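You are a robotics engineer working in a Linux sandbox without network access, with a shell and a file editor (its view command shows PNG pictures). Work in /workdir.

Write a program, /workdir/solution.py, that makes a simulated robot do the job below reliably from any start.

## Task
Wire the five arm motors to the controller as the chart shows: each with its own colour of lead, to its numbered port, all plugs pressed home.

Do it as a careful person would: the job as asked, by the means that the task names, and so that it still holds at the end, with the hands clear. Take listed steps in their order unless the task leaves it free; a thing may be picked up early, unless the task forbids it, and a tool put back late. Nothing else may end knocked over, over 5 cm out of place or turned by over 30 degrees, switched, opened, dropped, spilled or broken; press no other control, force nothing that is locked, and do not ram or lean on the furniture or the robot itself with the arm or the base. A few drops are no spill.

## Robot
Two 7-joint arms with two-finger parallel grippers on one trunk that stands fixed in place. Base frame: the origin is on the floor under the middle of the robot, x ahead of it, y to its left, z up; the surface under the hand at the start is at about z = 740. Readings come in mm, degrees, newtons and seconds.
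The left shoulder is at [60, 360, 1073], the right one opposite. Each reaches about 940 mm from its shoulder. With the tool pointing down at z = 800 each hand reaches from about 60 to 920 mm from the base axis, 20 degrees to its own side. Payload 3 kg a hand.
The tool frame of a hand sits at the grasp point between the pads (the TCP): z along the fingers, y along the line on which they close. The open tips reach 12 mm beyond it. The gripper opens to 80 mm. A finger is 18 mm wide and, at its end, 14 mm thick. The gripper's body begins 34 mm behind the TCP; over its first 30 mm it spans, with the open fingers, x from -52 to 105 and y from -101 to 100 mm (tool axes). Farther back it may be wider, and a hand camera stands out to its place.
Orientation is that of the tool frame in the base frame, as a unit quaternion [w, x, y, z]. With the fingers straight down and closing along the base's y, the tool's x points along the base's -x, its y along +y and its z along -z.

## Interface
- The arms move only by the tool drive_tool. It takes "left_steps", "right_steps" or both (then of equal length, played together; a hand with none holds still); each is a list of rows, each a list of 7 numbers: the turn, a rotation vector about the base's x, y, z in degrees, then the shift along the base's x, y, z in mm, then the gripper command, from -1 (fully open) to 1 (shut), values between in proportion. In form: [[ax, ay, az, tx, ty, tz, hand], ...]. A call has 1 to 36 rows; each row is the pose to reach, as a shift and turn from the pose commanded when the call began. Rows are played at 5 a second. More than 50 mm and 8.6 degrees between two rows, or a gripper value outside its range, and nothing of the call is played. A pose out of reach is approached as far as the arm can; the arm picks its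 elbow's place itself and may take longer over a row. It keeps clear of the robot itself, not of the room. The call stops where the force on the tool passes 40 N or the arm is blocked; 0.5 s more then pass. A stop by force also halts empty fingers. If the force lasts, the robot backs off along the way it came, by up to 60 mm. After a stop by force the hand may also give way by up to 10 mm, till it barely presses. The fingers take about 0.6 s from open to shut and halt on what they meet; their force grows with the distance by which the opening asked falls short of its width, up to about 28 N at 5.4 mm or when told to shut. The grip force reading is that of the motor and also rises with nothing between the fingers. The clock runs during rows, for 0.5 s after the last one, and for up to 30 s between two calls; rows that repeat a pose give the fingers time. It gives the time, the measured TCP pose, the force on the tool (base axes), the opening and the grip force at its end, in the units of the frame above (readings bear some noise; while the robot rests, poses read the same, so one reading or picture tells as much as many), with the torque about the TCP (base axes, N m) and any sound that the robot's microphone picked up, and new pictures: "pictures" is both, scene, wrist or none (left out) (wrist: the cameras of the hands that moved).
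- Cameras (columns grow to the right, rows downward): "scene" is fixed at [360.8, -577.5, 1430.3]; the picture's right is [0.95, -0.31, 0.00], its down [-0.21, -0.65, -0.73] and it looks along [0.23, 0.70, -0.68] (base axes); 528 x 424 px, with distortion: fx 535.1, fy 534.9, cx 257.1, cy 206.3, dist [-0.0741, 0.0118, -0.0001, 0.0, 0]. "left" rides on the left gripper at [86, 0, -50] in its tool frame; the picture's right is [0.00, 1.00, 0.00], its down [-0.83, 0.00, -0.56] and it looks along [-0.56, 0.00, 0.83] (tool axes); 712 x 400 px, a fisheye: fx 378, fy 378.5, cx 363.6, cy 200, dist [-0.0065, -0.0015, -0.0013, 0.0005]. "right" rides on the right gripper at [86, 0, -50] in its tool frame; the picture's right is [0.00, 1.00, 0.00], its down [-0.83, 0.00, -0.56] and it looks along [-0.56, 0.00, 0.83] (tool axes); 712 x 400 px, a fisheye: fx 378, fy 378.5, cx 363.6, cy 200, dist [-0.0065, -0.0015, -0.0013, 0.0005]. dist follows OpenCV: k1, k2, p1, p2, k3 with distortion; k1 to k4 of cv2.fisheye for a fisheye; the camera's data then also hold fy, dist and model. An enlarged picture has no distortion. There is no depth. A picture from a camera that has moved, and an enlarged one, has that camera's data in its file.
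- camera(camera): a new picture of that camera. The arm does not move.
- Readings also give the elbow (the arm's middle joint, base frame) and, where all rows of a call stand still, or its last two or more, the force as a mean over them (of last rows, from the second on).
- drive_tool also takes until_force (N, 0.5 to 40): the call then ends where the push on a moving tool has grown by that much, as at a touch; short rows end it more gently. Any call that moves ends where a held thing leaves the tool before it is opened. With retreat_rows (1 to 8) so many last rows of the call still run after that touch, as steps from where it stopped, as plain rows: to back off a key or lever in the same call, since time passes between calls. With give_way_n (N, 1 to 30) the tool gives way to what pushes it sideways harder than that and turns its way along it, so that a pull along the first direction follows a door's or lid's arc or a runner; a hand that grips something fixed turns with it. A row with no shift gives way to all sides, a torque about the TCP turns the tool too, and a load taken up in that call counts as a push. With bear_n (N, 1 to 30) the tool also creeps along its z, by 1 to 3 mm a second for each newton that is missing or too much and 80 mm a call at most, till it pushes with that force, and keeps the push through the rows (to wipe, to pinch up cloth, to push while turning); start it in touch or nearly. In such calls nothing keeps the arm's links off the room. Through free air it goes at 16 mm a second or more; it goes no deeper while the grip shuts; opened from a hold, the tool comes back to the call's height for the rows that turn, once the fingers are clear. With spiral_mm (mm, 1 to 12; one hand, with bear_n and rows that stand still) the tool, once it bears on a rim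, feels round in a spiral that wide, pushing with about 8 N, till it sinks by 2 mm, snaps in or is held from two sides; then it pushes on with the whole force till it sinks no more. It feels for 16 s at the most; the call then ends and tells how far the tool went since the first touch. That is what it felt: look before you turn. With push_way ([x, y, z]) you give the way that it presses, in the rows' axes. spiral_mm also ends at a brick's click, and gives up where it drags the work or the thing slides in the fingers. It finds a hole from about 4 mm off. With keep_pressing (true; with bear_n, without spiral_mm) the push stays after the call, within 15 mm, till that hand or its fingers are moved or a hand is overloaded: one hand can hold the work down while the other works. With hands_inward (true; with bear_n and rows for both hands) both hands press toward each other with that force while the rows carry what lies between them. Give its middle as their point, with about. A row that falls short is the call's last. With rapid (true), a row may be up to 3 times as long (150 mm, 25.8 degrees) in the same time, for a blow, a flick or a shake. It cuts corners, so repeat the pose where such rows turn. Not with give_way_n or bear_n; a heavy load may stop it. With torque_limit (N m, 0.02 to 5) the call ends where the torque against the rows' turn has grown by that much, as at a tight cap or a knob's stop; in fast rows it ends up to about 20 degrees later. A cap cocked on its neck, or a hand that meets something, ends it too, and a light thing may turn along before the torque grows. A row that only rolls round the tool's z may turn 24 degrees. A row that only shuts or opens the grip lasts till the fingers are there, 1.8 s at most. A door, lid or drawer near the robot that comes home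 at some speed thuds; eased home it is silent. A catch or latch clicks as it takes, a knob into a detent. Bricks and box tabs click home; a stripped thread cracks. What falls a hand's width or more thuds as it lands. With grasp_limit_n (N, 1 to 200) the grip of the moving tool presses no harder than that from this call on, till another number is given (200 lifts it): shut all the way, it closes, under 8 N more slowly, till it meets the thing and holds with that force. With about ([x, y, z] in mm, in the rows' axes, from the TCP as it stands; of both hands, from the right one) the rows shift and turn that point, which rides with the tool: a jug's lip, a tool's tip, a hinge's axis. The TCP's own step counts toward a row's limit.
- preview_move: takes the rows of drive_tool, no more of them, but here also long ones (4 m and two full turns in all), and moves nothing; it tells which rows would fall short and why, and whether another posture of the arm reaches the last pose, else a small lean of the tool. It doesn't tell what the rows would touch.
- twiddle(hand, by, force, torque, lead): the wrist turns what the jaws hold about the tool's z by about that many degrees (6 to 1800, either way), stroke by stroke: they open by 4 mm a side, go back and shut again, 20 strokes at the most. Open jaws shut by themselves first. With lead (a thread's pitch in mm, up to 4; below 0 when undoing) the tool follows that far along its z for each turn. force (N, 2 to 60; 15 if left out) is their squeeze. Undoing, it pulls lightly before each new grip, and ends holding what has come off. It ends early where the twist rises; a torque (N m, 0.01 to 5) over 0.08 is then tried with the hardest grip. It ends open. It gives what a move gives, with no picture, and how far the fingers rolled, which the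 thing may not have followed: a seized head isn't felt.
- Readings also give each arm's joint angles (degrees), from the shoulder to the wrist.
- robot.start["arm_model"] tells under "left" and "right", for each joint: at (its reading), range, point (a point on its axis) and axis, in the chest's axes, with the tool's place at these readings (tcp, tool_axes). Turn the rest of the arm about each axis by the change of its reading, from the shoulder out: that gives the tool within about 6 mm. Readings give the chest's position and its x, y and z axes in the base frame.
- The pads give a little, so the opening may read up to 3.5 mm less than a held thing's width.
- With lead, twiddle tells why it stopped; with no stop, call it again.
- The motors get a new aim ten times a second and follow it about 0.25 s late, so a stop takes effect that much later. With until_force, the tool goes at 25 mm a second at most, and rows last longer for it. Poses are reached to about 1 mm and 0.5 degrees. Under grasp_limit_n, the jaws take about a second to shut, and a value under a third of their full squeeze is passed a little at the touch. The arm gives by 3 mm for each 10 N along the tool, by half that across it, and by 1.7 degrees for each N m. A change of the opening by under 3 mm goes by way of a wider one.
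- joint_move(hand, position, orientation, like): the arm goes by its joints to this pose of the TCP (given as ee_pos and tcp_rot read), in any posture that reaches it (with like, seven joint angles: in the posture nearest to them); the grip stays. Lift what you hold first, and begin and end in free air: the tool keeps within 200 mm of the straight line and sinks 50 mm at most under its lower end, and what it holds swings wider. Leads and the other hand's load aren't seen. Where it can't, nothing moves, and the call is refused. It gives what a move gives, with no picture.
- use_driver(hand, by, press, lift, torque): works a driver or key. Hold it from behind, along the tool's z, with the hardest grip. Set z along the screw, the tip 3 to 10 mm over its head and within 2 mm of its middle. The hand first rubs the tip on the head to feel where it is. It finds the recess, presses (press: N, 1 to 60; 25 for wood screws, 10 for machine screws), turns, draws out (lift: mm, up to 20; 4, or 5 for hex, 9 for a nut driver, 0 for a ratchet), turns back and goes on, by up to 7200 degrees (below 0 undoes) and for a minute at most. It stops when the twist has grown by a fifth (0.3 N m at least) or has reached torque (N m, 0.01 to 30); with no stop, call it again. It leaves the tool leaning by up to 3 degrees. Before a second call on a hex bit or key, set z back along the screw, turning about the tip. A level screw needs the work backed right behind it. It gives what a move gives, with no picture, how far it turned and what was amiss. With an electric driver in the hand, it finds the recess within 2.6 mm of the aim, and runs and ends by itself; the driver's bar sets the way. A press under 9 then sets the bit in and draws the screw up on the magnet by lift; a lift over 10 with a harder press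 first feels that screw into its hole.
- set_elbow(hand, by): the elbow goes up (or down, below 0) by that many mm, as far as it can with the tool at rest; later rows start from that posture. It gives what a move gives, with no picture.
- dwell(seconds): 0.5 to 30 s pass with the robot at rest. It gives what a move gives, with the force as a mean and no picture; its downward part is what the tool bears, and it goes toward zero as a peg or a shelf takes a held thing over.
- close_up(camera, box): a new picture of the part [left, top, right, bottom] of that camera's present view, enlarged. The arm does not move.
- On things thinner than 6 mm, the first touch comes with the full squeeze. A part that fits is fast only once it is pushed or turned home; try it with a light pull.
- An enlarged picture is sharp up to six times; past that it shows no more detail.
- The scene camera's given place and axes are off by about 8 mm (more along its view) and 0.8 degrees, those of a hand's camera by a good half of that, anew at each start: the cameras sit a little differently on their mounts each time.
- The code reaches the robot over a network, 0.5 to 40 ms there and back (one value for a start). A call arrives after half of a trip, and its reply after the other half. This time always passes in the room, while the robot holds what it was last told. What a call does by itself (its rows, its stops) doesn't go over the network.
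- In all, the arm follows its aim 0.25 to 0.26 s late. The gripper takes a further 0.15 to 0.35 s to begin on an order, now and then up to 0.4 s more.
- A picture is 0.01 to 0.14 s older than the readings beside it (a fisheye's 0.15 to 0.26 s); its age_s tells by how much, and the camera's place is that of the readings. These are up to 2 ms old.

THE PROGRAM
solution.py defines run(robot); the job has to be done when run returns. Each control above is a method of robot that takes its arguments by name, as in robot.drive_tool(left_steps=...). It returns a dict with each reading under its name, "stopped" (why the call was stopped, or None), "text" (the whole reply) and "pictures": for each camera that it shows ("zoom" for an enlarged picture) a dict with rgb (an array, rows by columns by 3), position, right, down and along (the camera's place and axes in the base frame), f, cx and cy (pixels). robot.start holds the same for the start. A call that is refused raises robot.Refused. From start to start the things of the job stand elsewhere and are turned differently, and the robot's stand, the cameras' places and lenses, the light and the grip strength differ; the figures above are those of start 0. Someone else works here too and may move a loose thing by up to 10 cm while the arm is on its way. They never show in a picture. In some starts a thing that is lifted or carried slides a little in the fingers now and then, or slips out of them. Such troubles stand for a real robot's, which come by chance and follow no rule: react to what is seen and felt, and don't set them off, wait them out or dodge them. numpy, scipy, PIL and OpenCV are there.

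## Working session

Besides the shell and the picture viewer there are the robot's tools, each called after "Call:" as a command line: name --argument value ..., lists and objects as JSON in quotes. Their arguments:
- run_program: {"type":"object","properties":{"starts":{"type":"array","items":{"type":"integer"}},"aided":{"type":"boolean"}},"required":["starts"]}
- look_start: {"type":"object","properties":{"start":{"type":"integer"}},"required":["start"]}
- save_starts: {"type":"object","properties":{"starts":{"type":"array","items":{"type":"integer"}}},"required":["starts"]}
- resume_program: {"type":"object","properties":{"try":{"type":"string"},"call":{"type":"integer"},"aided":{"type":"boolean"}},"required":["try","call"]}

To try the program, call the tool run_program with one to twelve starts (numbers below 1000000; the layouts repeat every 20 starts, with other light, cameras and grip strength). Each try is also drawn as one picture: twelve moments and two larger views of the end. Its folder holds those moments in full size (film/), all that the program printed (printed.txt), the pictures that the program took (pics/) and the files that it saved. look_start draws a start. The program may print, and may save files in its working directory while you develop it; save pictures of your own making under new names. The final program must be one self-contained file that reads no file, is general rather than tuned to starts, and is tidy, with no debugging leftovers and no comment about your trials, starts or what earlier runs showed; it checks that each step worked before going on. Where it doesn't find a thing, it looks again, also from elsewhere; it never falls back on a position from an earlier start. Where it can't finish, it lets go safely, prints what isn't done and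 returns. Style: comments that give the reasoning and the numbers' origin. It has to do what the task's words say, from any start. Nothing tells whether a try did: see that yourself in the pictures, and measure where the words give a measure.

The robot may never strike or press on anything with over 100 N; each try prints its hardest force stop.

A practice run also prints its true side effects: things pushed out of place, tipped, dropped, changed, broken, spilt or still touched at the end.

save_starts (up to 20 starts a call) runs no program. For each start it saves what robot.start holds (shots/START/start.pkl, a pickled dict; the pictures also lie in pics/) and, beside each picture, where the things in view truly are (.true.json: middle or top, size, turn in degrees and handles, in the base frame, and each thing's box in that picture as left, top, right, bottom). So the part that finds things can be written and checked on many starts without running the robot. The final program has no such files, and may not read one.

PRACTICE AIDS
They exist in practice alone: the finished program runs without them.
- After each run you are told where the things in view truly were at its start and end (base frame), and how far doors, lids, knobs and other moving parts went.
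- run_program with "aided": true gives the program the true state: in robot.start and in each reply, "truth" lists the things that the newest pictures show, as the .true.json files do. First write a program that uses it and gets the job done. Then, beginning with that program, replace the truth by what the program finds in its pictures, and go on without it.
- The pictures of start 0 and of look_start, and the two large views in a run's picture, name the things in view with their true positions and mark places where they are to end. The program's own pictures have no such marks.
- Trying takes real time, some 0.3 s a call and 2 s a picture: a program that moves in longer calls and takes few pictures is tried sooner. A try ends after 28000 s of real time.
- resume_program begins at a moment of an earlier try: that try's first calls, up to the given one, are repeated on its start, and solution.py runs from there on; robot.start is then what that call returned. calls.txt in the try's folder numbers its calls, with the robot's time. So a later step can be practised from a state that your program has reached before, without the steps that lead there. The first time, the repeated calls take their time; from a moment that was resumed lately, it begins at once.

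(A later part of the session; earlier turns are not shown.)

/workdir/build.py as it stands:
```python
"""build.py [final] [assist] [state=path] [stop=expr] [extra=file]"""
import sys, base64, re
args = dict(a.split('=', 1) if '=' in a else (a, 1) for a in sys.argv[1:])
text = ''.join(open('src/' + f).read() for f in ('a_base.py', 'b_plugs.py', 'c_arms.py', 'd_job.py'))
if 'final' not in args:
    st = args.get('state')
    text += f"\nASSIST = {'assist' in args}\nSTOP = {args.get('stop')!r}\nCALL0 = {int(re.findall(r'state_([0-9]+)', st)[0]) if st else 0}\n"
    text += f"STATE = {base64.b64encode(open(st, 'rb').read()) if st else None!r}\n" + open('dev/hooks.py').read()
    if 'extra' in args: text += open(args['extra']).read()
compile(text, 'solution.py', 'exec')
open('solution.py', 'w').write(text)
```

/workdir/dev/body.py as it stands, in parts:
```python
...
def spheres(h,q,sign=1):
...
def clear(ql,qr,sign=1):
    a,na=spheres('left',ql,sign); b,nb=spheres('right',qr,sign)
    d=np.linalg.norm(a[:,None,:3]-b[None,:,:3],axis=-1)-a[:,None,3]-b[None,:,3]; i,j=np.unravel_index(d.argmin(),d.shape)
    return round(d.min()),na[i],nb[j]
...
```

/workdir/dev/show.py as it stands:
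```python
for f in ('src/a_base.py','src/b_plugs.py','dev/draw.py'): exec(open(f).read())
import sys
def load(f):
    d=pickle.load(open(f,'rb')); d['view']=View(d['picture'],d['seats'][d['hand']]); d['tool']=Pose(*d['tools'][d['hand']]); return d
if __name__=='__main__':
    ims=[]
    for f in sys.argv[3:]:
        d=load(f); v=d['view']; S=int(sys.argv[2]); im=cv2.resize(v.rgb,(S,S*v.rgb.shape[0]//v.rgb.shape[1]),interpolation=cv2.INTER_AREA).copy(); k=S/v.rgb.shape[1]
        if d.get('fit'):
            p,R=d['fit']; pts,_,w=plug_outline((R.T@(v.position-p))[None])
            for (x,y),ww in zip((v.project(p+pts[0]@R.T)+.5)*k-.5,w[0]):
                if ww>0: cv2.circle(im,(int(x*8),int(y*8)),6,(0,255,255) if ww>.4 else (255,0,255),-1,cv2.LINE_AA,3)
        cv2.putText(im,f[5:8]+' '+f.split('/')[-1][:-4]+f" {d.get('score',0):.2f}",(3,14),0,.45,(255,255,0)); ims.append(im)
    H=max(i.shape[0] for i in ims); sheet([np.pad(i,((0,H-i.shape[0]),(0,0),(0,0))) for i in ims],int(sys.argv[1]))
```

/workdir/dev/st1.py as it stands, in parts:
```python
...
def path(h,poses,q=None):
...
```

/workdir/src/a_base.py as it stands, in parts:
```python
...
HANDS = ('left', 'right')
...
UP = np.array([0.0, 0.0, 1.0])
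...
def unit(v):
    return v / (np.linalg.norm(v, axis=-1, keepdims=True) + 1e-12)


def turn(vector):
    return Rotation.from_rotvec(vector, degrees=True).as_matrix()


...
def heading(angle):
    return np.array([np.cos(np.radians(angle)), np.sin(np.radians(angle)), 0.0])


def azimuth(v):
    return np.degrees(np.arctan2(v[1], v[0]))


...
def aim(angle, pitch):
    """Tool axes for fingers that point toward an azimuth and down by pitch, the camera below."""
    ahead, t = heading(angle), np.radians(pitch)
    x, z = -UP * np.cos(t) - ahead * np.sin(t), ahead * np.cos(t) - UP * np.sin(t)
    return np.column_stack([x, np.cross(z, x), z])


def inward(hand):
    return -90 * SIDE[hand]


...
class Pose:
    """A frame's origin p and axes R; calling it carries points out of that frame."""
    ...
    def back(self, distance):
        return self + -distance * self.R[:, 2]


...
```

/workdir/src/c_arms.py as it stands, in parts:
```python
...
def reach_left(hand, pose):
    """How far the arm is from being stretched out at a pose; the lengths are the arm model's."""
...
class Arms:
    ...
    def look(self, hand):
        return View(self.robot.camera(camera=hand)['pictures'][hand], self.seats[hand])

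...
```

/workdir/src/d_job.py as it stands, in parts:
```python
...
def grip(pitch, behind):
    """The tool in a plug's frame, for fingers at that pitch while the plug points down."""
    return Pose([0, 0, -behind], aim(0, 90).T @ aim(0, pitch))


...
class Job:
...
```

View /workdir/runs/018_start20/film.png

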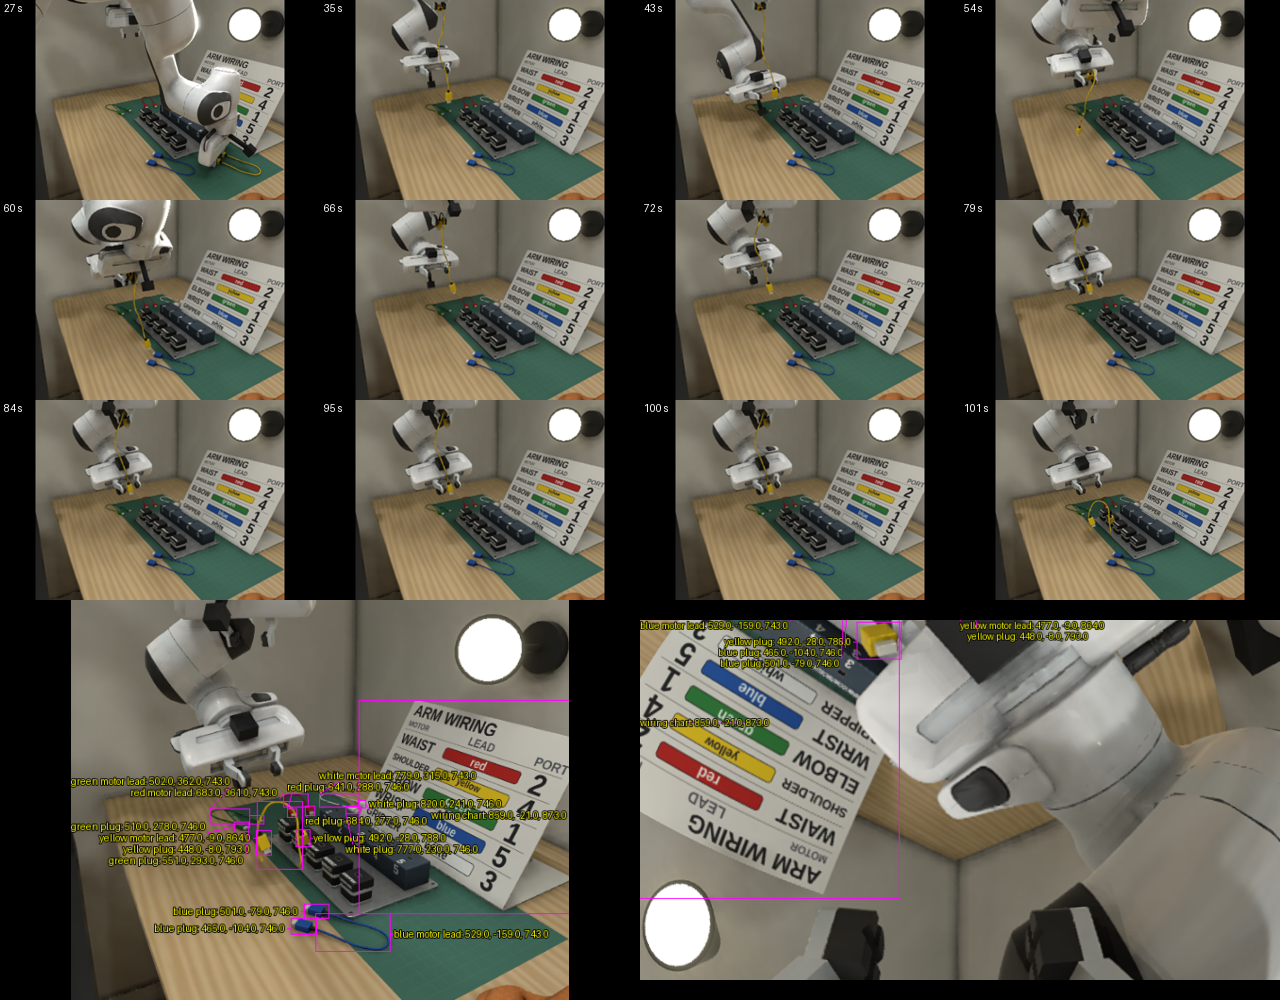

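```bash
cd /workdir && cat dev/body.py dev/kin.py dev/st1.py && python3 dev/show.py 3 420 runs/018_start20/*held*.pkl
```

```text
for f in ('src/a_base.py','src/b_plugs.py','src/c_arms.py','src/d_job.py','dev/draw.py'): exec(open(f).read())
Rot=Rotation; exec(open('dev/kin.py').read())
start=pickle.load(open('shots/0/start.pkl','rb')); CH={h:Chain(start,h) for h in HANDS}
def spheres(h,q,sign=1):
    p,R,P,A=CH[h].fk(np.array(q,float))
    # wrist centre: nearest point of j6 axis to j5 axis
    t=np.linalg.lstsq(np.c_[A[4],-A[5]],P[5]-P[4],rcond=None)[0]; W=P[4]+t[0]*A[4]
    f=A[4]*np.sign((W-P[3])@A[4]); S=[]; names=[]
    for s in (40,60,80): S.append([*(W+sign*A[5]*s),50]); names.append('bulge')
    for s in (40,80,120): S.append([*(W+sign*A[5]*75-f*s),32]); names.append('slim')
    for s in (170,220,280,340): S.append([*(W-f*s),60]); names.append('fore')
    S.append([*W,50]); names.append('l6'); T=Pose(p,R)
    for z in (-130,-170,-210,-240): S.append([*T([0,0,z]),48]); names.append('l7')
    for y in np.linspace(-80,80,7):
        for z in (-57,-80): S.append([*T([0,y,z]),24]); names.append('hand')
    S.append([*T([97,0,-70]),22]); names.append('cam'); S.append([*T([-38,0,-70]),22]); names.append('box')
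    return np.array(S),names
def clear(ql,qr,sign=1):
    a,na=spheres('left',ql,sign); b,nb=spheres('right',qr,sign)
    d=np.linalg.norm(a[:,None,:3]-b[None,:,:3],axis=-1)-a[:,None,3]-b[None,:,3]; i,j=np.unravel_index(d.argmin(),d.shape)
    return round(d.min()),na[i],nb[j]
if __name__=='__main__':
    for s in (1,-1):
        print(s)
        print(clear([43,-9,1,126,-4,43,11],[138,5,-108,146,102,50,-148],s))
        print(clear([57,0,-16,110,20,77,-110],[20.8,2.0,4.2,141.9,87.2,54.6,-128.4],s), clear([57,0,-16,110,20,77,-110],[110,50,-92,143,111,98,-122],s))
        print(clear([62,-6,-24,141,51,32,-94],[38,-1,-4,141,90,42,-129],s), clear([44,48,-20,87,20,48,16],[106,66,-74,137,142,74,-114],s))
        print(clear([52,-1,-12,105,21,75,-90],[30,21,-6,140,118,81,-154],s))
class Chain:
    def __init__(s, start, h):
        m = start['arm_model'][h]; C = np.array(start['chest axes'], float).T; c = np.array(start['chest position'], float)
        s.at = np.array(m['at']); s.lo, s.hi = np.array(m['range'], float).T
        s.pt = np.array(m['point']) @ C.T + c; s.ax = np.array(m['axis']) @ C.T; s.ax /= np.linalg.norm(s.ax, axis=1)[:, None]
        s.tcp = C @ m['tcp'] + c; s.R = C @ np.array(m['tool_axes']).T
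    def fk(s, q):
        Rs = Rot.from_rotvec(s.ax * np.radians(q - s.at)[:, None]).as_matrix(); R = np.eye(3); t = np.zeros(3); P = []; A = []
        for i in range(7):
            P.append(R @ s.pt[i] + t); A.append(R @ s.ax[i]); t = t + R @ (s.pt[i] - Rs[i] @ s.pt[i]); R = R @ Rs[i]
        return R @ s.tcp + t, R @ s.R, np.array(P), np.array(A)
    def ik(s, p, R, q, n=60):
        q = np.array(q, float)
        for _ in range(n):
            pp, RR, P, A = s.fk(q); e = np.r_[(p - pp) / 300, Rot.from_matrix(R @ RR.T).as_rotvec()]
            if np.linalg.norm(e) < 1e-3: return q
            J = np.vstack([np.cross(A, pp - P).T / 300, A.T])
            for _ in range(2):
                d = np.degrees(J.T @ np.linalg.solve(J @ J.T + 2e-3 * np.eye(6), e))
                J = J * ~(((q >= s.hi) & (d > 0)) | ((q <= s.lo) & (d < 0)))
            q = np.clip(q + d * min(1, 25 / np.abs(d).max()), s.lo, s.hi)
        return None
exec(open('dev/body.py').read().split("if __name__")[0])
Q0={'left':[27,-2,-24,119,-1,62,-88],'right':[18,0,-8,118,0,62,-80]}
def path(h,poses,q=None):
    q=Q0[h] if q is None else q; out=[]
    for P in poses:
        p0,R0,_,_=CH[h].fk(np.array(q,float)); rv=rotvec(P.R@R0.T)
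        for k in np.linspace(0,1,6)[1:]:
            q=CH[h].ik(p0+(P.p-p0)*k,turn(rv*k)@R0,q)
            if q is None: return None
        out.append(q)
    return out
for x in (450,480):
  for az in (90,75,60):
    for hp in (70,):
      for taker in HANDS:
        holder=OTHER[taker]; a=-az*SIDE[taker]; spot=np.array([x,0,925.]); row=[]
        plug=Pose(spot,turn(heading(a+90)*-15)@aim(a,90))
        T=path(taker,[(Pose(spot,aim(a,90))@grip(15,10)).back(100),(plug@grip(45,20)).back(45),plug@grip(45,20)])
        S=path(taker,[(Pose(spot,aim(a,90))@grip(15,10)).back(100),(Pose(spot,aim(a,90))@grip(0,-1)).back(45),Pose(spot,aim(a,90))@grip(-12,-1)])
        for tw in (-60,-30,0,30,60):
            R=aim(a+180+tw,hp); H=path(holder,[Pose(spot+[0,0,210],aim(inward(holder),70)),Pose(spot-40*unit(R[:,0]*[1,1,0])+210*UP,R)])
            if H is None or T is None: row.append(None); continue
            row.append(min(clear(*((q,H[-1]) if taker=='left' else (H[-1],q)))[0] for q in T))
        print(x,az,hp,taker,row,T and T[1].round(),S and [s[3:].round() for s in S[1:]])
```

View /workdir/m.png

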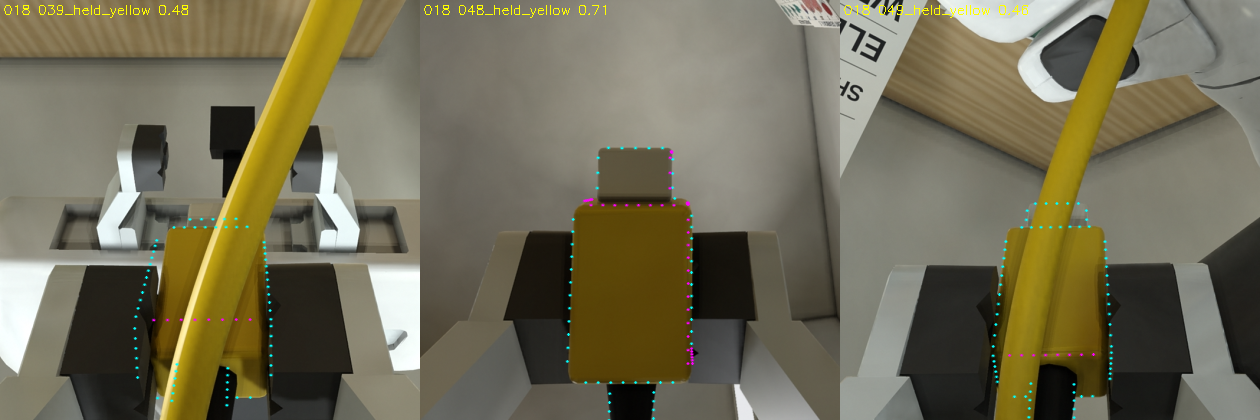

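```bash
cd /workdir && cat > dev/st2.py <<'E'
exec(open('dev/st1.py').read().split("for x in (450")[0])
qr=[27,-10,16,122,6,48,-7]
print(clear([51,-6,-21,146,93,43,-141],qr), clear([134,-13,-98,141,97,32,-148],qr))
p,R,P,A=CH['left'].fk(np.array([134,-13,-98,141,97,32,-148.])); T=Pose(p,R); print(p, 'pitch',np.degrees(np.arcsin(-R[2,2])), azimuth(R[:,2]))
q=path('left',[T],[51,-6,-21,146,93,43,-141])[0]; print(q,clear(q,qr))
p,R,P,A=CH['right'].fk(np.array(qr,float)); print(p,'pitch',np.degrees(np.arcsin(-R[2,2])), azimuth(R[:,2]))
for h,qq in (('left',[134,-13,-98,141,97,32,-148]),('right',qr)):
    S,n=spheres(h,qq); print(h,[(a,*s[:3].round()) for a,s in zip(n,S) if a in('bulge','l6','l7','cam')])
E
python3 dev/st2.py | sed 's/np.float64//g'
```

```text
(53, 'l6', 'hand') (37, 'l6', 'hand')
[453.    2.5 966.4] pitch 30.23883177851999 -85.03011015773525
[  53.1    2.   -19.2  141.6  101.8   43.8 -145.6] (40, 'l6', 'hand')
[ 467.    36.  1162.9] pitch 70.18905398495052 48.33708010111963
left [('bulge', (352.0), (152.0), (1106.0)), ('bulge', (337.0), (158.0), (1095.0)), ('bulge', (321.0), (163.0), (1084.0)), ('l6', (384.0), (142.0), (1129.0)), ('l7', (443.0), (114.0), (1032.0)), ('l7', (440.0), (149.0), (1052.0)), ('l7', (437.0), (183.0), (1072.0)), ('l7', (435.0), (209.0), (1087.0)), ('cam', (457.0), (112.0), (919.0))]
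right [('bulge', (330.0), (-39.0), (1330.0)), ('bulge', (317.0), (-24.0), (1331.0)), ('bulge', (304.0), (-8.0), (1332.0)), ('l6', (356.0), (-69.0), (1328.0)), ('l7', (438.0), (3.0), (1285.0)), ('l7', (429.0), (-7.0), (1323.0)), ('l7', (420.0), (-17.0), (1360.0)), ('l7', (413.0), (-25.0), (1389.0)), ('cam', (389.0), (-48.0), (1196.0))]
```

```bash
cd /workdir && cat > dev/x5.py <<'E'

def _run(robot):
    job = Job(robot); arms = job.arms
    def pv(tag, **kw):
        rep = robot.preview_move(**{h + '_steps': [[*map(float, r), 1] for r in rows] for h, rows in kw.items()}); print(tag, rep['text'][:330].replace('\n', ' | '))
    for h in HANDS:
        for name, d in dict(x=[1,0,0], X=[-1,0,0], y=[0,1,0], Y=[0,-1,0], z=[0,0,1], Z=[0,0,-1]).items():
            pv(h + name, **{h: [[0, 0, 0, *np.multiply(d, s)] for s in (5, 10, 20, 40)]})
    for h in HANDS:
        v = arms.look(h); cv2.imwrite(h + '.png', v.rgb[..., ::-1])
    cv2.imwrite('scene.png', robot.camera(camera='scene')['pictures']['scene']['rgb'][..., ::-1])
E
python3 build.py state=runs/018_start20/state_47.pkl extra=dev/x5.py; tail -5 runs/018_start20/calls.txt | cut -c1-200; head -30 runs/018_start20/calls.txt | cut -c1-120
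```

```text
71 97.6 s drive_tool
72 98.3 s drive_tool
73 99.0 s drive_tool
74 99.8 s drive_tool
75 100.9 s drive_tool
1 0.0 s camera
2 0.1 s camera
3 3.0 s drive_tool
4 3.1 s close_up
5 3.1 s close_up
6 5.7 s drive_tool
7 5.7 s close_up
8 5.8 s camera
9 5.8 s close_up
10 5.8 s camera
11 10.0 s drive_tool
12 10.0 s close_up
13 10.1 s close_up
14 17.4 s drive_tool
15 17.5 s camera
16 18.6 s camera
17 22.5 s drive_tool
18 22.5 s camera
19 25.0 s drive_tool
20 26.9 s drive_tool
21 28.0 s drive_tool
22 35.2 s drive_tool
23 35.2 s close_up
24 39.9 s drive_tool
25 39.9 s close_up
26 43.0 s drive_tool
27 43.0 s close_up
28 45.4 s drive_tool
29 45.4 s close_up
30 48.9 s drive_tool
```

Call:
resume_program --try "018_start20" --call 47 --aided true

```text
start 20: the program ran to its end; ended at 81 s after 15 calls; force stops 0; side effects: yellow motor lead is still touched; picture: runs/019_start20/film.png
truly, at the start (base frame, mm): red motor lead middle [683.0, 361.0, 743.0]; red plug middle [641.0, 288.0, 746.0], turned -14.0 degrees; red plug middle [684.0, 277.0, 746.0], turned -15.0 degrees; yellow motor lead middle [700.0, -257.0, 743.0]; yellow plug middle [644.0, -192.0, 746.0], turned 26.0 degrees; yellow plug middle [684.0, -173.0, 746.0], turned 26.0 degrees; green motor lead middle [502.0, 362.0, 743.0]; green plug middle [510.0, 278.0, 746.0], turned 21.0 degrees; green plug middle [551.0, 293.0, 746.0], turned 20.0 degrees; blue motor lead middle [529.0, -159.0, 743.0]; blue plug middle [465.0, -104.0, 746.0], turned 35.0 degrees; blue plug middle [501.0, -79.0, 746.0], turned 35.0 degrees; white motor lead middle [779.0, 315.0, 743.0]; white plug middle [777.0, 230.0, 746.0], turned 14.0 degrees; white plug middle [820.0, 241.0, 746.0],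 turned 14.0 degrees; wiring chart middle [859.0, -21.0, 873.0], turned -90.0 degrees
truly, at the end (base frame, mm): red motor lead middle [683.0, 361.0, 743.0]; red plug middle [641.0, 288.0, 746.0], turned -14.0 degrees; red plug middle [684.0, 277.0, 746.0], turned -15.0 degrees; yellow motor lead middle [456.0, 13.0, 1059.0]; yellow plug middle [442.0, -13.0, 921.0], turned -124.0 degrees; yellow plug middle [489.0, 69.0, 1134.0], turned -128.0 degrees; green motor lead middle [502.0, 362.0, 743.0]; green plug middle [510.0, 278.0, 746.0], turned 21.0 degrees; green plug middle [551.0, 293.0, 746.0], turned 20.0 degrees; blue motor lead middle [529.0, -159.0, 743.0]; blue plug middle [465.0, -104.0, 746.0], turned 35.0 degrees; blue plug middle [501.0, -79.0, 746.0], turned 35.0 degrees; white motor lead middle [779.0, 315.0, 743.0]; white plug middle [777.0, 230.0, 746.0], turned 14.0 degrees; white plug middle [820.0, 241.0, 746.0], turned 14.0 degrees; wiring chart middle [859.0, -21.0, 873.0], turned -90.0 degrees
leftx every row is in reach
leftX left hand would fall short: row 1, 2, 3, 4 (row 1: the arm would meet the other arm; short by 4.0 mm and 0.0 degrees; another posture of the arm reaches the last pose)
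lefty every row is in reach
leftY left hand would fall short: row 1, 2, 3, 4 (row 1: the arm would meet the other arm; short by 4.0 mm and 0.0 degrees; another posture of the arm reaches the last pose)
leftz left hand would fall short: row 1, 2, 3, 4 (row 1: the arm would meet the other arm; short by 5.0 mm and 0.0 degrees; another posture of the arm reaches the last pose)
leftZ every row is in reach
rightx right hand would fall short: row 1, 2, 3, 4 (row 1: the arm would meet the other arm; short by 4.0 mm and 0.0 degrees; no clear posture reaches the last pose from here; it does with the tool turned by [-3.0, 29.0, 7.0] degrees about the base axes)
rightX every row is in reach
righty right hand would fall short: row 1, 2, 3, 4 (row 1: the arm would meet the other arm; short by 4.0 mm and 0.0 degrees; no clear posture reaches the last pose from here)
rightY every row is in reach
rightz every row is in reach
rightZ right hand would fall short: row 1, 2, 3, 4 (row 1: the arm would meet the other arm; short by 3.0 mm and 0.0 degrees; no clear posture reaches the last pose from here; it does with the tool turned by [15.0, 0.0, 4.0] degrees about the base axes)
END #62 t0 real 10s cpu 1s []
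```

View /workdir/runs/019_start20/film.png

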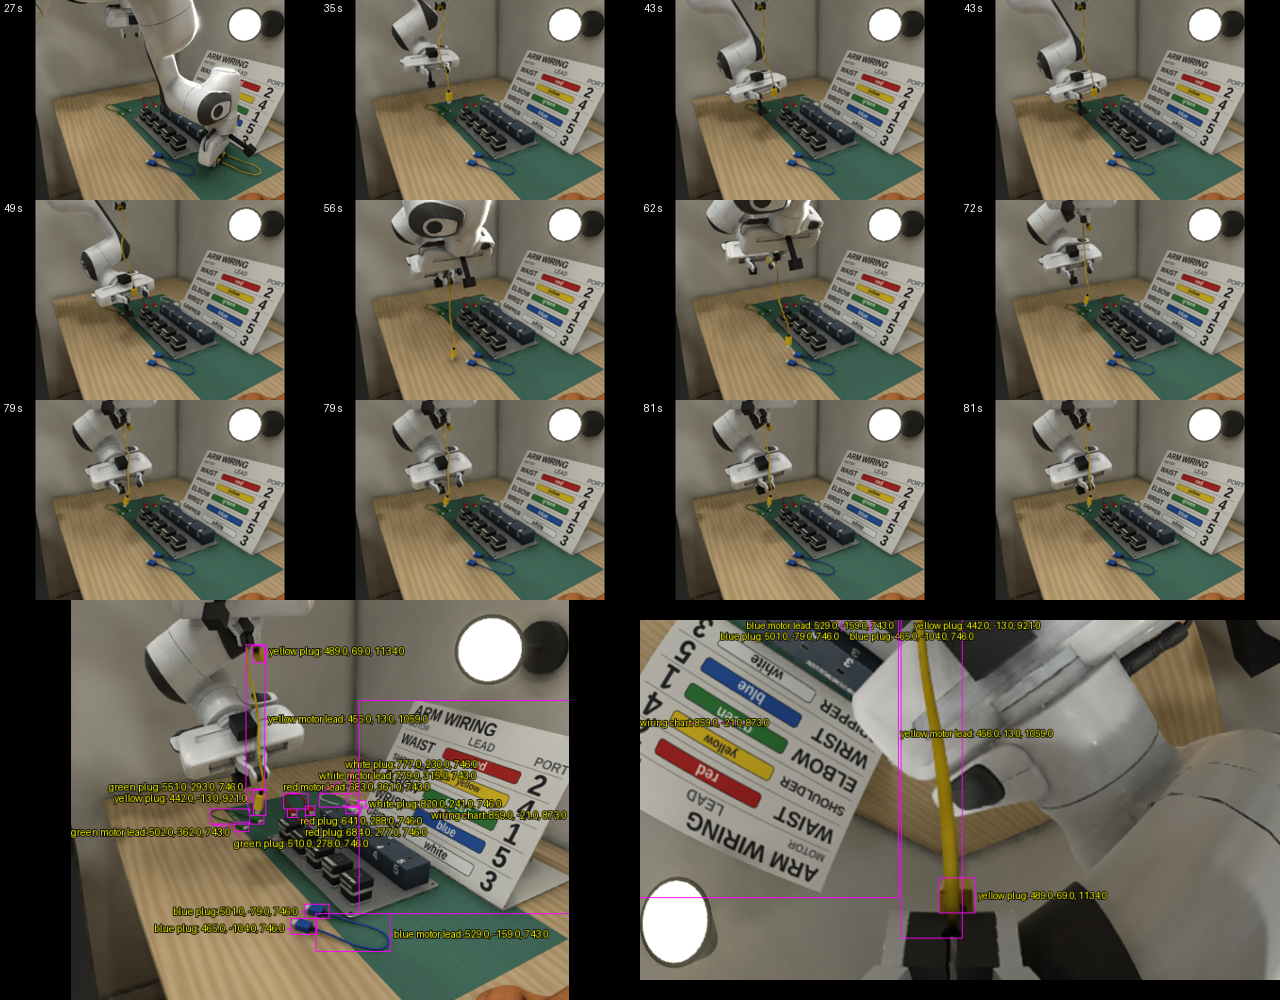

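```bash
cd /workdir && sed -i 's/a,na=spheres(.left.,ql,sign)/a,na=spheres("left",ql,-sign)/' dev/body.py && cat > dev/st3.py <<'E'
exec(open('dev/st1.py').read().split("for x in (450")[0])
qr=[27,-10,16,122,6,48,-7]
print(clear([51,-6,-21,146,93,43,-141],qr), clear([134,-13,-98,141,97,32,-148],qr), clear([53.1,2.,-19.2,141.6,101.8,43.8,-145.6],qr))
taker,holder='left','right'
for x in (450,):
 for ap in (20,30,40):
  a=-90; spot=np.array([x,0,950.]); 
  plug=Pose(spot,turn(heading(a+90)*(ap-40))@aim(a,90))
  T=path(taker,[(Pose(spot,aim(a,90))@grip(15,10)).back(100),(plug@grip(40,20)).back(65),(plug@grip(40,20)).back(30),plug@grip(40,20)])
  print('abs pitch',np.degrees(np.arcsin(-(plug@grip(40,20)).R[2,2])).round(), T[-1].round())
  for mode in ('yaw','roll'):
    for hp in (70,55,40):
        row=[]
        for tw in (-80,-60,-30,0,30,60,80):
            R=aim(a+180+tw,hp) if mode=='yaw' else aim(a+180,hp)@turn(-tw*UP)
            H=path(holder,[Pose(spot+[0,0,210],aim(inward(holder),70)),Pose(spot-35*unit(R[:,0]*[1,1,0])+205*UP,R)])
            if H is None or T is None: row.append(None); continue
            row.append(min(clear(q,H[-1]) for q in T))
        print('  ',mode,hp,[r and f'{r[0]} {r[1][0]}{r[2][0]}' for r in row])
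E
python3 dev/st3.py | sed 's/np.float64//g'
```

```text
(14, 'bulge', 'hand') (8, 'bulge', 'hand') (4, 'bulge', 'hand')
abs pitch 20.0 [  49.    4.  -21.  142.  103.   59. -145.]
   yaw 70 ['25 bh', '36 bh', '70 bh', '70 bb', '57 bh', '29 bh', '26 bh']
   yaw 55 ['26 bh', '43 bh', '79 bh', '88 bb', '66 bh', '33 bh', '23 bh']
   yaw 40 ['26 bh', '48 bh', '85 bh', '101 bh', '73 bh', '36 bh', '20 bh']
   roll 70 ['58 bh', '57 bh', '75 bh', '70 bb', '65 bh', '54 bh', '62 bh']
   roll 55 ['83 bh', '80 bh', '89 bh', '88 bb', '82 bh', '78 bh', '87 bh']
   roll 40 ['107 bh', '103 bh', '103 bh', '101 bh', '98 bh', '102 bh', '111 bh']
abs pitch 30.0 [  50.    2.  -18.  141.   96.   48. -136.]
   yaw 70 ['-21 bh', '-13 bh', '22 bh', '24 bb', '24 bh', '-10 bh', '-21 bh']
   yaw 55 ['-22 bh', '-5 bh', '33 bh', '41 bb', '35 bh', '-2 bh', '-21 bh']
   yaw 40 ['-22 bh', '1 bh', '42 bh', '57 bb', '44 bh', '5 bh', '-19 bh']
   roll 70 ['16 bh', '9 bh', '27 bh', '24 bb', '28 bh', '10 bh', '14 bh']
   roll 55 ['40 bh', '33 bh', '42 bh', '41 bb', '43 bh', '33 bh', '39 bh']
   roll 40 ['64 bh', '56 bh', '57 bh', '57 bb', '58 bh', '56 bh', '63 bh']
abs pitch 40.0 [  51.    1.  -15.  140.   85.   39. -125.]
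   yaw 70 ['-42 bh', '-56 bh', '-25 bh', '-10 bb', '-11 bb', '-21 bh', '-44 bh']
   yaw 55 ['-56 bh', '-53 bh', '-15 bh', '5 bb', '4 bb', '-10 bh', '-34 bh']
   yaw 40 ['-66 bh', '-45 bh', '-5 bh', '19 bb', '19 bb', '0 bh', '-25 bh']
   roll 70 ['-6 bh', '-25 bh', '-21 bh', '-10 bb', '-9 bb', '-16 bh', '-24 bh']
   roll 55 ['13 bh', '-5 bh', '-6 bh', '5 bb', '8 bb', '2 bh', '-1 bh']
   roll 40 ['32 bh', '17 bh', '10 bh', '19 bb', '23 bh', '21 bh', '21 bh']
```

```bash
cd /workdir && cat > dev/st3.py <<'E'
exec(open('dev/st1.py').read().split("for x in (450")[0])
taker,holder='left','right'
for x in (450,):
 for a in (-90,-70,-55,-40):
  for ap in (30,42):
   spot=np.array([x,0,950.]); 
   plug=Pose(spot,turn(heading(a+90)*(ap-40))@aim(a,90))
   T=path(taker,[(Pose(spot,aim(a,90))@grip(15,10)).back(110),(plug@grip(40,20)).back(65),(plug@grip(40,20)).back(30),plug@grip(40,20)])
   print('az',a,'abs pitch',ap, T and T[0].round(), T and T[-1].round())
   for hp in (70,45):
        row=[]
        for tw in (-90,-60,-30,0,30,60,90):
            R=aim(a+180+tw,hp)
            H=path(holder,[Pose(spot+[0,0,210],aim(inward(holder),70)),Pose(spot-35*unit(R[:,0]*[1,1,0])+205*UP,R)])
            if H is None or T is None: row.append(None); continue
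            row.append(min(clear(q,H[-1]) for q in T))
        print('  ',hp,[r and f'{r[0]} {r[1][0]}{r[2][0]}' for r in row])
E
python3 dev/st3.py | sed 's/np.float64//g'
```

```text
az -90 abs pitch 30 [  41.   -2.  -29.  149.   91.   70. -146.] [  50.    2.  -18.  141.   96.   48. -136.]
   70 ['-17 bh', '-13 bh', '22 bh', '24 bb', '24 bh', '-10 bh', '-18 bh']
   45 ['-26 bh', '-1 bh', '39 bh', '52 bb', '41 bh', '2 bh', '-26 bh']
az -90 abs pitch 42 [  41.   -2.  -29.  149.   91.   70. -146.] [  51.    1.  -14.  140.   83.   37. -122.]
   70 ['-24 bh', '-58 bh', '-34 bh', '-13 bb', '-17 bb', '-21 bh', '-52 bh']
   45 ['-53 bh', '-58 bh', '-17 bh', '8 bh', '8 bb', '-3 bh', '-37 bh']
az -70 abs pitch 30 [  58.  -17.  -35.  161.  119.   48. -157.] [  65.   -1.  -26.  143.  123.   32. -144.]
   70 ['-19 bh', '-4 bh', '30 bh', '26 bb', '17 bh', '-15 bh', '-12 bh']
   45 ['-22 bh', '8 bh', '46 bh', '53 bb', '34 bh', '-6 bh', '-25 bh']
az -70 abs pitch 42 [  58.  -17.  -35.  161.  119.   48. -157.] [  68.    0.  -24.  140.  105.   20. -124.]
   70 ['-29 bh', '-60 bh', '-34 bh', '-16 bb', '-19 bb', '-26 bh', '-55 bh']
   45 ['-55 bh', '-55 bh', '-16 bh', '6 bb', '6 bb', '-7 bh', '-41 bh']
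az -55 abs pitch 30 [  64.  -23.  -32.  165.  152.   39. -175.] [  72.   -1.  -29.  141.  152.   23. -160.]
   70 ['-5 bh', '11 bh', '39 bb', '42 bb', '12 bh', '-7 bh', '5 bh']
   45 ['-6 bh', '18 lh', '51 lh', '62 bh', '26 bh', '-7 bh', '-10 bh']
az -55 abs pitch 42 [  64.  -23.  -32.  165.  152.   39. -175.] [  87.    2.  -39.  136.  132.    9. -136.]
   70 ['-52 bh', '-50 bh', '-24 bh', '-26 bb', '-22 bh', '-45 bh', '-56 bh']
   45 ['-67 bh', '-42 bh', '-5 bh', '-1 bb', '-3 bh', '-28 bh', '-63 bh']
az -40 abs pitch 30 None None
   70 [None, None, None, None, None, None, None]
   45 [None, None, None, None, None, None, None]
az -40 abs pitch 42 None None
   70 [None, None, None, None, None, None, None]
   45 [None, None, None, None, None, None, None]
```

```bash
cd /workdir && cat > dev/st3.py <<'E'
exec(open('dev/st1.py').read().split("for x in (450")[0])
taker,holder='left','right'
ap=38
for x,y,z,a in [(450,0,950,-90),(450,0,1050,-90),(450,0,1150,-90),(450,-120,950,-90),(450,-120,1100,-90),(450,100,1100,-90),(550,0,1100,-90),(550,-100,1150,-90),(600,0,1200,-90),(450,0,950,-115),(450,0,1100,-115),(450,0,1200,-115),(550,0,1150,-60),(600,0,1150,-40),(600,0,1150,-20)]:
   spot=np.array([x,y,z*1.]); 
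   plug=Pose(spot,turn(heading(a+90)*(ap-40))@aim(a,90))
   T=path(taker,[(Pose(spot,aim(a,90))@grip(25,10)).back(110),(plug@grip(40,20)).back(65),(plug@grip(40,20)).back(30),plug@grip(40,20)])
   print((x,y,z),'az',a, T and T[0].round(), T and T[-1].round())
   for hp in (70,45):
        row=[]
        for tw in (-90,-60,-30,0,30,60,90):
            R=aim(a+180+tw,hp)
            H=path(holder,[Pose(spot+[0,0,210],aim(inward(holder),70)),Pose(spot-35*unit(R[:,0]*[1,1,0])+205*UP,R)])
            if H is None or T is None: row.append(None); continue
            row.append(min(clear(q,H[-1]) for q in T))
        print('  ',hp,[r and f'{r[0]} {r[1][0]}{r[2][0]}' for r in row])
E
python3 dev/st3.py | sed 's/np.float64//g'
```

```text
(450, 0, 950) az -90 [  44.   -9.  -27.  149.   84.   57. -136.] [  52.    1.  -16.  140.   88.   40. -127.]
   70 ['-31 bh', '-49 bh', '-16 bh', '-5 bb', '-4 bb', '-21 bh', '-51 bh']
   45 ['-53 bh', '-39 bh', '1 bh', '20 bb', '20 bb', '-3 bh', '-44 bh']
(450, 0, 1050) az -90 [  44.  -22.  -25.  147.   72.   54. -118.] [  50.  -11.  -14.  140.   71.   40. -109.]
   70 ['8 bh', '-25 bh', '-19 bh', '16 bh', '16 bb', '16 bh', '-19 bh']
   45 ['-21 bh', '-35 bh', '-6 bh', '33 bh', '44 bb', '33 bh', '-6 bh']
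(450, 0, 1150) az -90 [  42.  -30.  -22.  141.   63.   57. -102.] [ 45. -18. -11. 135.  58.  46. -92.]
   70 ['42 bh', '9 bh', '5 bh', '34 bh', '47 bb', '50 bh', '16 bh']
   45 ['13 bh', '-4 bh', '11 bh', '49 bh', '74 bb', '66 bh', '28 bh']
(450, -120, 950) az -90 [  50.   -0.  -16.  140.   98.   50. -135.] [  56.   13.   -9.  126.   93.   34. -122.]
   70 ['-20 bh', '-47 bh', '-20 bh', '1 bb', '-1 bb', '-10 bh', '-44 bh']
   45 ['-44 bh', '-44 bh', '-3 bh', '25 bh', '25 bb', '8 bh', '-33 bh']
(450, -120, 1100) az -90 [  52.  -16.  -16.  136.   79.   45. -110.] [ 55.  -2.  -8. 124.  69.  35. -95.]
   70 ['36 bh', '3 bh', '0 bh', '30 bh', '41 bb', '44 bh', '10 bh']
   45 ['7 bh', '-10 bh', '7 bh', '45 bh', '69 bb', '60 bh', '22 bh']
(450, 100, 1100) az -90 [  35.  -31.  -31.  146.   56.   65. -110.] [  39.  -24.  -17.  145.   56.   51. -103.]
   70 ['20 bh', '-13 bh', '-12 bh', '22 bh', '26 bb', '28 bh', '-6 bh']
   45 ['-9 bh', '-25 bh', '-2 bh', '38 bh', '54 bb', '45 bh', None]
(550, 0, 1100) az -90 [  37.   -7.  -23.  127.   71.   65. -113.] [  42.    0.  -15.  121.   64.   51. -102.]
   70 ['21 bh', '-13 bh', '-12 bh', '22 bh', '27 bb', '29 bh', '-6 bh']
   45 ['-9 bh', '-24 bh', '-2 bh', '38 bh', '55 bb', '45 bh', None]
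(550, -100, 1150) az -90 [  41.   -4.  -17.  118.   73.   58. -104.] [ 46.   6. -11. 108.  61.  48. -90.]
   70 ['46 bh', '13 bh', '9 bh', '37 bh', '51 bb', '54 bh', '20 bh']
   45 ['17 bh', '0 bh', '14 bh', '51 bh', '79 bb', '69 bh', None]
(600, 0, 1200) az -90 [  33.   -3.  -23.  109.   67.   73. -101.] [ 39.   4. -16. 104.  57.  62. -91.]
   70 [None, None, None, None, None, None, None]
   45 [None, None, None, None, None, None, None]
(450, 0, 950) az -115 [  32.   10.  -20.  127.   66.   83. -138.] [  42.    8.  -13.  131.   66.   61. -131.]
   70 ['-38 bh', '-48 bh', '-15 bh', '-8 bb', '-5 bb', '-27 bh', '-53 bh']
   45 ['-59 bh', '-35 bh', '4 bh', '18 bb', '18 bh', '-10 bh', '-51 bh']
(450, 0, 1100) az -115 [  35.   -3.  -23.  121.   61.   89. -121.] [  42.   -6.  -14.  126.   56.   69. -113.]
   70 ['-1 bh', '-33 bh', '-21 bh', '12 bh', '10 bb', '8 bh', '-27 bh']
   45 ['-29 bh', '-40 bh', '-7 bh', '30 bh', '37 bb', '25 bh', '-14 bh']
(450, 0, 1200) az -115 [  36.   -7.  -24.  112.   60.   94. -110.] [  41.  -10.  -14.  117.   51.   77. -102.]
   70 ['21 bh', '-12 bh', '-11 bh', '22 bh', '27 bb', '29 bh', '-5 bh']
   45 ['-8 bh', '-23 bh', '-1 bh', '38 bh', '55 bb', '46 bh', '8 bh']
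(550, 0, 1150) az -60 [ 54. -28. -19. 142.  76.  17. -94.] [ 48.  -8. -11. 128.  58.  19. -72.]
   70 ['68 lh', '49 bh', '43 bh', '67 bh', None, None, None]
   45 ['38 bb', '35 bh', '46 bh', '79 bh', None, None, None]
(600, 0, 1150) az -40 [ 84. -24. -37. 141.  62. -17. -70.] [ 24.  -1.  13. 126.  34.   4. -36.]
   70 ['68 lh', '72 lh', None, None, None, None, None]
   45 ['57 lh', '72 lh', '91 bh', None, None, None, None]
(600, 0, 1150) az -20 [-14. -28.  53. 146.  19. -10.   7.] [-51. -15.  83. 127.   4.   4.  15.]
   70 ['68 lh', '71 lh', None, None, None, None, None]
   45 ['57 lh', '72 lh', None, None, None, None, None]
```

```bash
cd /workdir && cat > dev/st3.py <<'E'
exec(open('dev/st1.py').read().split("for x in (450")[0])
taker,holder='left','right'
res=[]
for x,y,z,a in itertools.product((400,450),(-60,-140),(1120,1190,1250),(-90,-75)):
   spot=np.array([x,y,z*1.]); TT=[]
   for ap in (25,42):
     plug=Pose(spot,turn(heading(a+90)*(ap-40))@aim(a,90))
     T=path(taker,[(Pose(spot,aim(a,90))@grip(25,10)).back(110),(plug@grip(40,20)).back(65),(plug@grip(40,20)).back(30),plug@grip(40,20)])
     TT+=T or [None]
   if any(t is None for t in TT): continue
   for hp in (70,55):
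        row=[]
        for tw in (-90,-60,-30,0,30,60,90):
            R=aim(a+180+tw,hp); P=Pose(spot-35*unit(R[:,0]*[1,1,0])+205*UP,R)
            H=path(holder,[Pose(spot+[0,0,210],aim(inward(holder),70)),P])
            row.append(H and (min(clear(q,H[-1]) for q in TT)[0], round(reach_left(holder,P))))
        print((x,y,z),a,hp,[r and r[0] for r in row],[r and r[1] for r in row][3:],TT[-1].round())
E
python3 dev/st3.py | sed 's/np.float64//g'
```

```text
(400, -60, 1120) -90 70 [35, 12, 2, 27, 47, 44, 19] [171, 152, 127, 41] [ 52. -16.  -5. 137.  58.  35. -86.]
(400, -60, 1120) -90 55 [24, 2, 4, 36, 63, 53, 22] [216, 177, 111, 31] [ 52. -16.  -5. 137.  58.  35. -86.]
(400, -60, 1120) -75 70 [25, 12, 32, 54, 58, 34, 12] [162, 140, 83, -1] [ 54. -18.  -2. 141.  56.  20. -71.]
(400, -60, 1120) -75 55 [15, 13, 33, 62, 75, 42, 13] [198, 153, 70, -8] [ 54. -18.  -2. 141.  56.  20. -71.]
(400, -60, 1190) -90 70 [53, 32, 22, 45, 67, 56, 39] [116, 97, 74, 41] [ 47. -20.  -2. 131.  50.  42. -76.]
(400, -60, 1190) -90 55 [46, 22, 24, 53, 83, 58, 45] [161, 124, 80, 31] [ 47. -20.  -2. 131.  50.  42. -76.]
(400, -60, 1190) -75 70 [53, 46, 53, 77, 82, 56, 49] [107, 86, 63, -1] [ 45. -22.   4. 136.  46.  28. -59.]
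(400, -60, 1190) -75 55 [46, 42, 57, 85, 83, 58, 46] [144, 102, 58, -8] [ 45. -22.   4. 136.  46.  28. -59.]
(400, -60, 1250) -90 70 [53, 44, 36, 58, 81, 56, 51] [66, 47, 25, 4] [ 45. -21.  -1. 125.  45.  49. -69.]
(400, -60, 1250) -90 55 [46, 36, 37, 66, 83, 58, None] [112, 76, 34, None] [ 45. -21.  -1. 125.  45.  49. -69.]
(400, -60, 1250) -75 70 [53, 56, 69, 88, 82, 56, None] [57, 37, 14, None] [ 41. -24.   6. 130.  40.  36. -53.]
(400, -60, 1250) -75 55 [46, 58, 70, 88, 83, 58, None] [95, 55, 12, None] [ 41. -24.   6. 130.  40.  36. -53.]
(400, -140, 1120) -90 70 [35, 18, 11, 34, 56, 44, 20] [196, 175, 101, 16] [ 57.  -6.  -3. 127.  59.  31. -81.]
(400, -140, 1120) -90 55 [24, 11, 12, 43, 72, 53, 22] [236, 168, 85, 7] [ 57.  -6.  -3. 127.  59.  31. -81.]
(400, -140, 1120) -75 70 [23, 11, 33, 57, 57, 32, 11] [186, 144, 58, -26] [ 60.  -7.  -2. 131.  53.  15. -64.]
(400, -140, 1120) -75 55 [13, 12, 42, 74, 74, 40, 11] [213, 126, 46, -30] [ 60.  -7.  -2. 131.  53.  15. -64.]
(400, -140, 1190) -90 70 [53, 39, 33, 55, 78, 56, 42] [137, 118, 95, 16] [ 52.  -9.  -0. 122.  49.  37. -71.]
(400, -140, 1190) -90 55 [46, 32, 34, 63, 83, 58, 46] [179, 140, 85, 7] [ 52.  -9.  -0. 122.  49.  37. -71.]
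(400, -140, 1190) -75 70 [53, 43, 51, 82, 82, 56, 46] [128, 106, 58, -26] [ 49. -11.   7. 127.  42.  23. -52.]
(400, -140, 1190) -75 55 [46, 39, 56, 88, 83, 58, 46] [161, 119, 46, -30] [ 49. -11.   7. 127.  42.  23. -52.]
(400, -140, 1250) -90 70 [53, 54, 47, 69, 82, 56, 53] [86, 66, 44, 16] [ 49. -11.   1. 116.  44.  43. -63.]
(400, -140, 1250) -90 55 [46, 46, 48, 77, 83, 58, 46] [127, 91, 50, 7] [ 49. -11.   1. 116.  44.  43. -63.]
(400, -140, 1250) -75 70 [53, 56, 82, 88, 82, 56, 53] [77, 55, 34, -26] [ 44. -13.  10. 121.  36.  31. -45.]
(400, -140, 1250) -75 55 [46, 58, 83, 88, 83, 58, None] [110, 70, 30, None] [ 44. -13.  10. 121.  36.  31. -45.]
(450, -60, 1120) -90 70 [32, 6, -4, 22, 41, 43, 15] [144, 124, 100, 31] [ 49. -10.  -8. 130.  58.  40. -88.]
(450, -60, 1120) -90 55 [24, -4, -1, 32, 58, 52, 21] [186, 145, 98, 22] [ 49. -10.  -8. 130.  58.  40. -88.]
(450, -60, 1120) -75 70 [31, 15, 23, 46, 61, 39, 16] [135, 112, 73, -12] [ 53. -12.  -6. 134.  57.  23. -75.]
(450, -60, 1120) -75 55 [20, 15, 24, 54, 78, 48, 18] [167, 122, 62, -17] [ 53. -12.  -6. 134.  57.  23. -75.]
(450, -60, 1190) -90 70 [47, 26, 16, 39, 61, 56, 33] [91, 71, 47, 26] [ 46. -13.  -6. 124.  50.  45. -79.]
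(450, -60, 1190) -90 55 [42, 16, 17, 48, 78, 58, 41] [134, 95, 49, 6] [ 46. -13.  -6. 124.  50.  45. -79.]
(450, -60, 1190) -75 70 [53, 42, 47, 69, 82, 56, 46] [81, 59, 36, -12] [ 46. -16.  -1. 130.  46.  31. -63.]
(450, -60, 1190) -75 55 [46, 39, 49, 77, 83, 58, None] [116, 72, 26, None] [ 46. -16.  -1. 130.  46.  31. -63.]
(450, -60, 1250) -90 70 [53, 39, 30, 52, 75, 56, None] [42, 23, 0, None] [ 44. -14.  -5. 118.  45.  51. -72.]
(450, -60, 1250) -90 55 [46, 30, 31, 60, 83, 58, None] [86, 49, 4, None] [ 44. -14.  -5. 118.  45.  51. -72.]
(450, -60, 1250) -75 70 [53, 56, 62, 84, 82, None, None] [33, 12, None, None] [ 42. -18.   2. 124.  40.  38. -56.]
(450, -60, 1250) -75 55 [46, 58, 63, 88, 83, None, None] [69, 27, None, None] [ 42. -18.   2. 124.  40.  38. -56.]
(450, -140, 1120) -90 70 [37, 16, 6, 31, 51, 46, 21] [168, 146, 92, 7] [ 54.  -0.  -5. 120.  58.  36. -83.]
(450, -140, 1120) -90 55 [26, 6, 8, 40, 68, 55, 24] [206, 162, 78, 0] [ 54.  -0.  -5. 120.  58.  36. -83.]
(450, -140, 1120) -75 70 [31, 16, 34, 59, 62, 40, 17] [158, 135, 49, -35] [ 58.  -2.  -5. 124.  55.  20. -68.]
(450, -140, 1120) -75 55 [21, 15, 38, 67, 79, 49, 18] [185, 119, 39, -38] [ 58.  -2.  -5. 124.  55.  20. -68.]
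(450, -140, 1190) -90 70 [53, 36, 27, 49, 72, 56, 42] [112, 91, 68, 7] [ 51.  -4.  -4. 115.  50.  41. -74.]
(450, -140, 1190) -90 55 [46, 26, 28, 57, 83, 58, 45] [151, 110, 66, 0] [ 51.  -4.  -4. 115.  50.  41. -74.]
(450, -140, 1190) -75 70 [53, 44, 51, 83, 82, 56, 47] [102, 80, 49, -35] [ 50.  -6.   2. 120.  43.  26. -56.]
(450, -140, 1190) -75 55 [46, 40, 57, 88, 83, 58, 46] [132, 88, 39, -38] [ 50.  -6.   2. 120.  43.  26. -56.]
(450, -140, 1250) -90 70 [53, 49, 41, 63, 82, 56, 53] [62, 42, 19, 0] [ 49.  -5.  -3. 109.  44.  47. -66.]
(450, -140, 1250) -90 55 [46, 40, 42, 71, 83, 58, None] [102, 63, 20, None] [ 49.  -5.  -3. 109.  44.  47. -66.]
(450, -140, 1250) -75 70 [53, 56, 77, 88, 82, 56, None] [53, 30, 9, None] [ 45.  -8.   5. 114.  36.  33. -49.]
(450, -140, 1250) -75 55 [46, 58, 78, 88, 83, None, None] [83, 41, None, None] [ 45.  -8.   5. 114.  36.  33. -49.]
```

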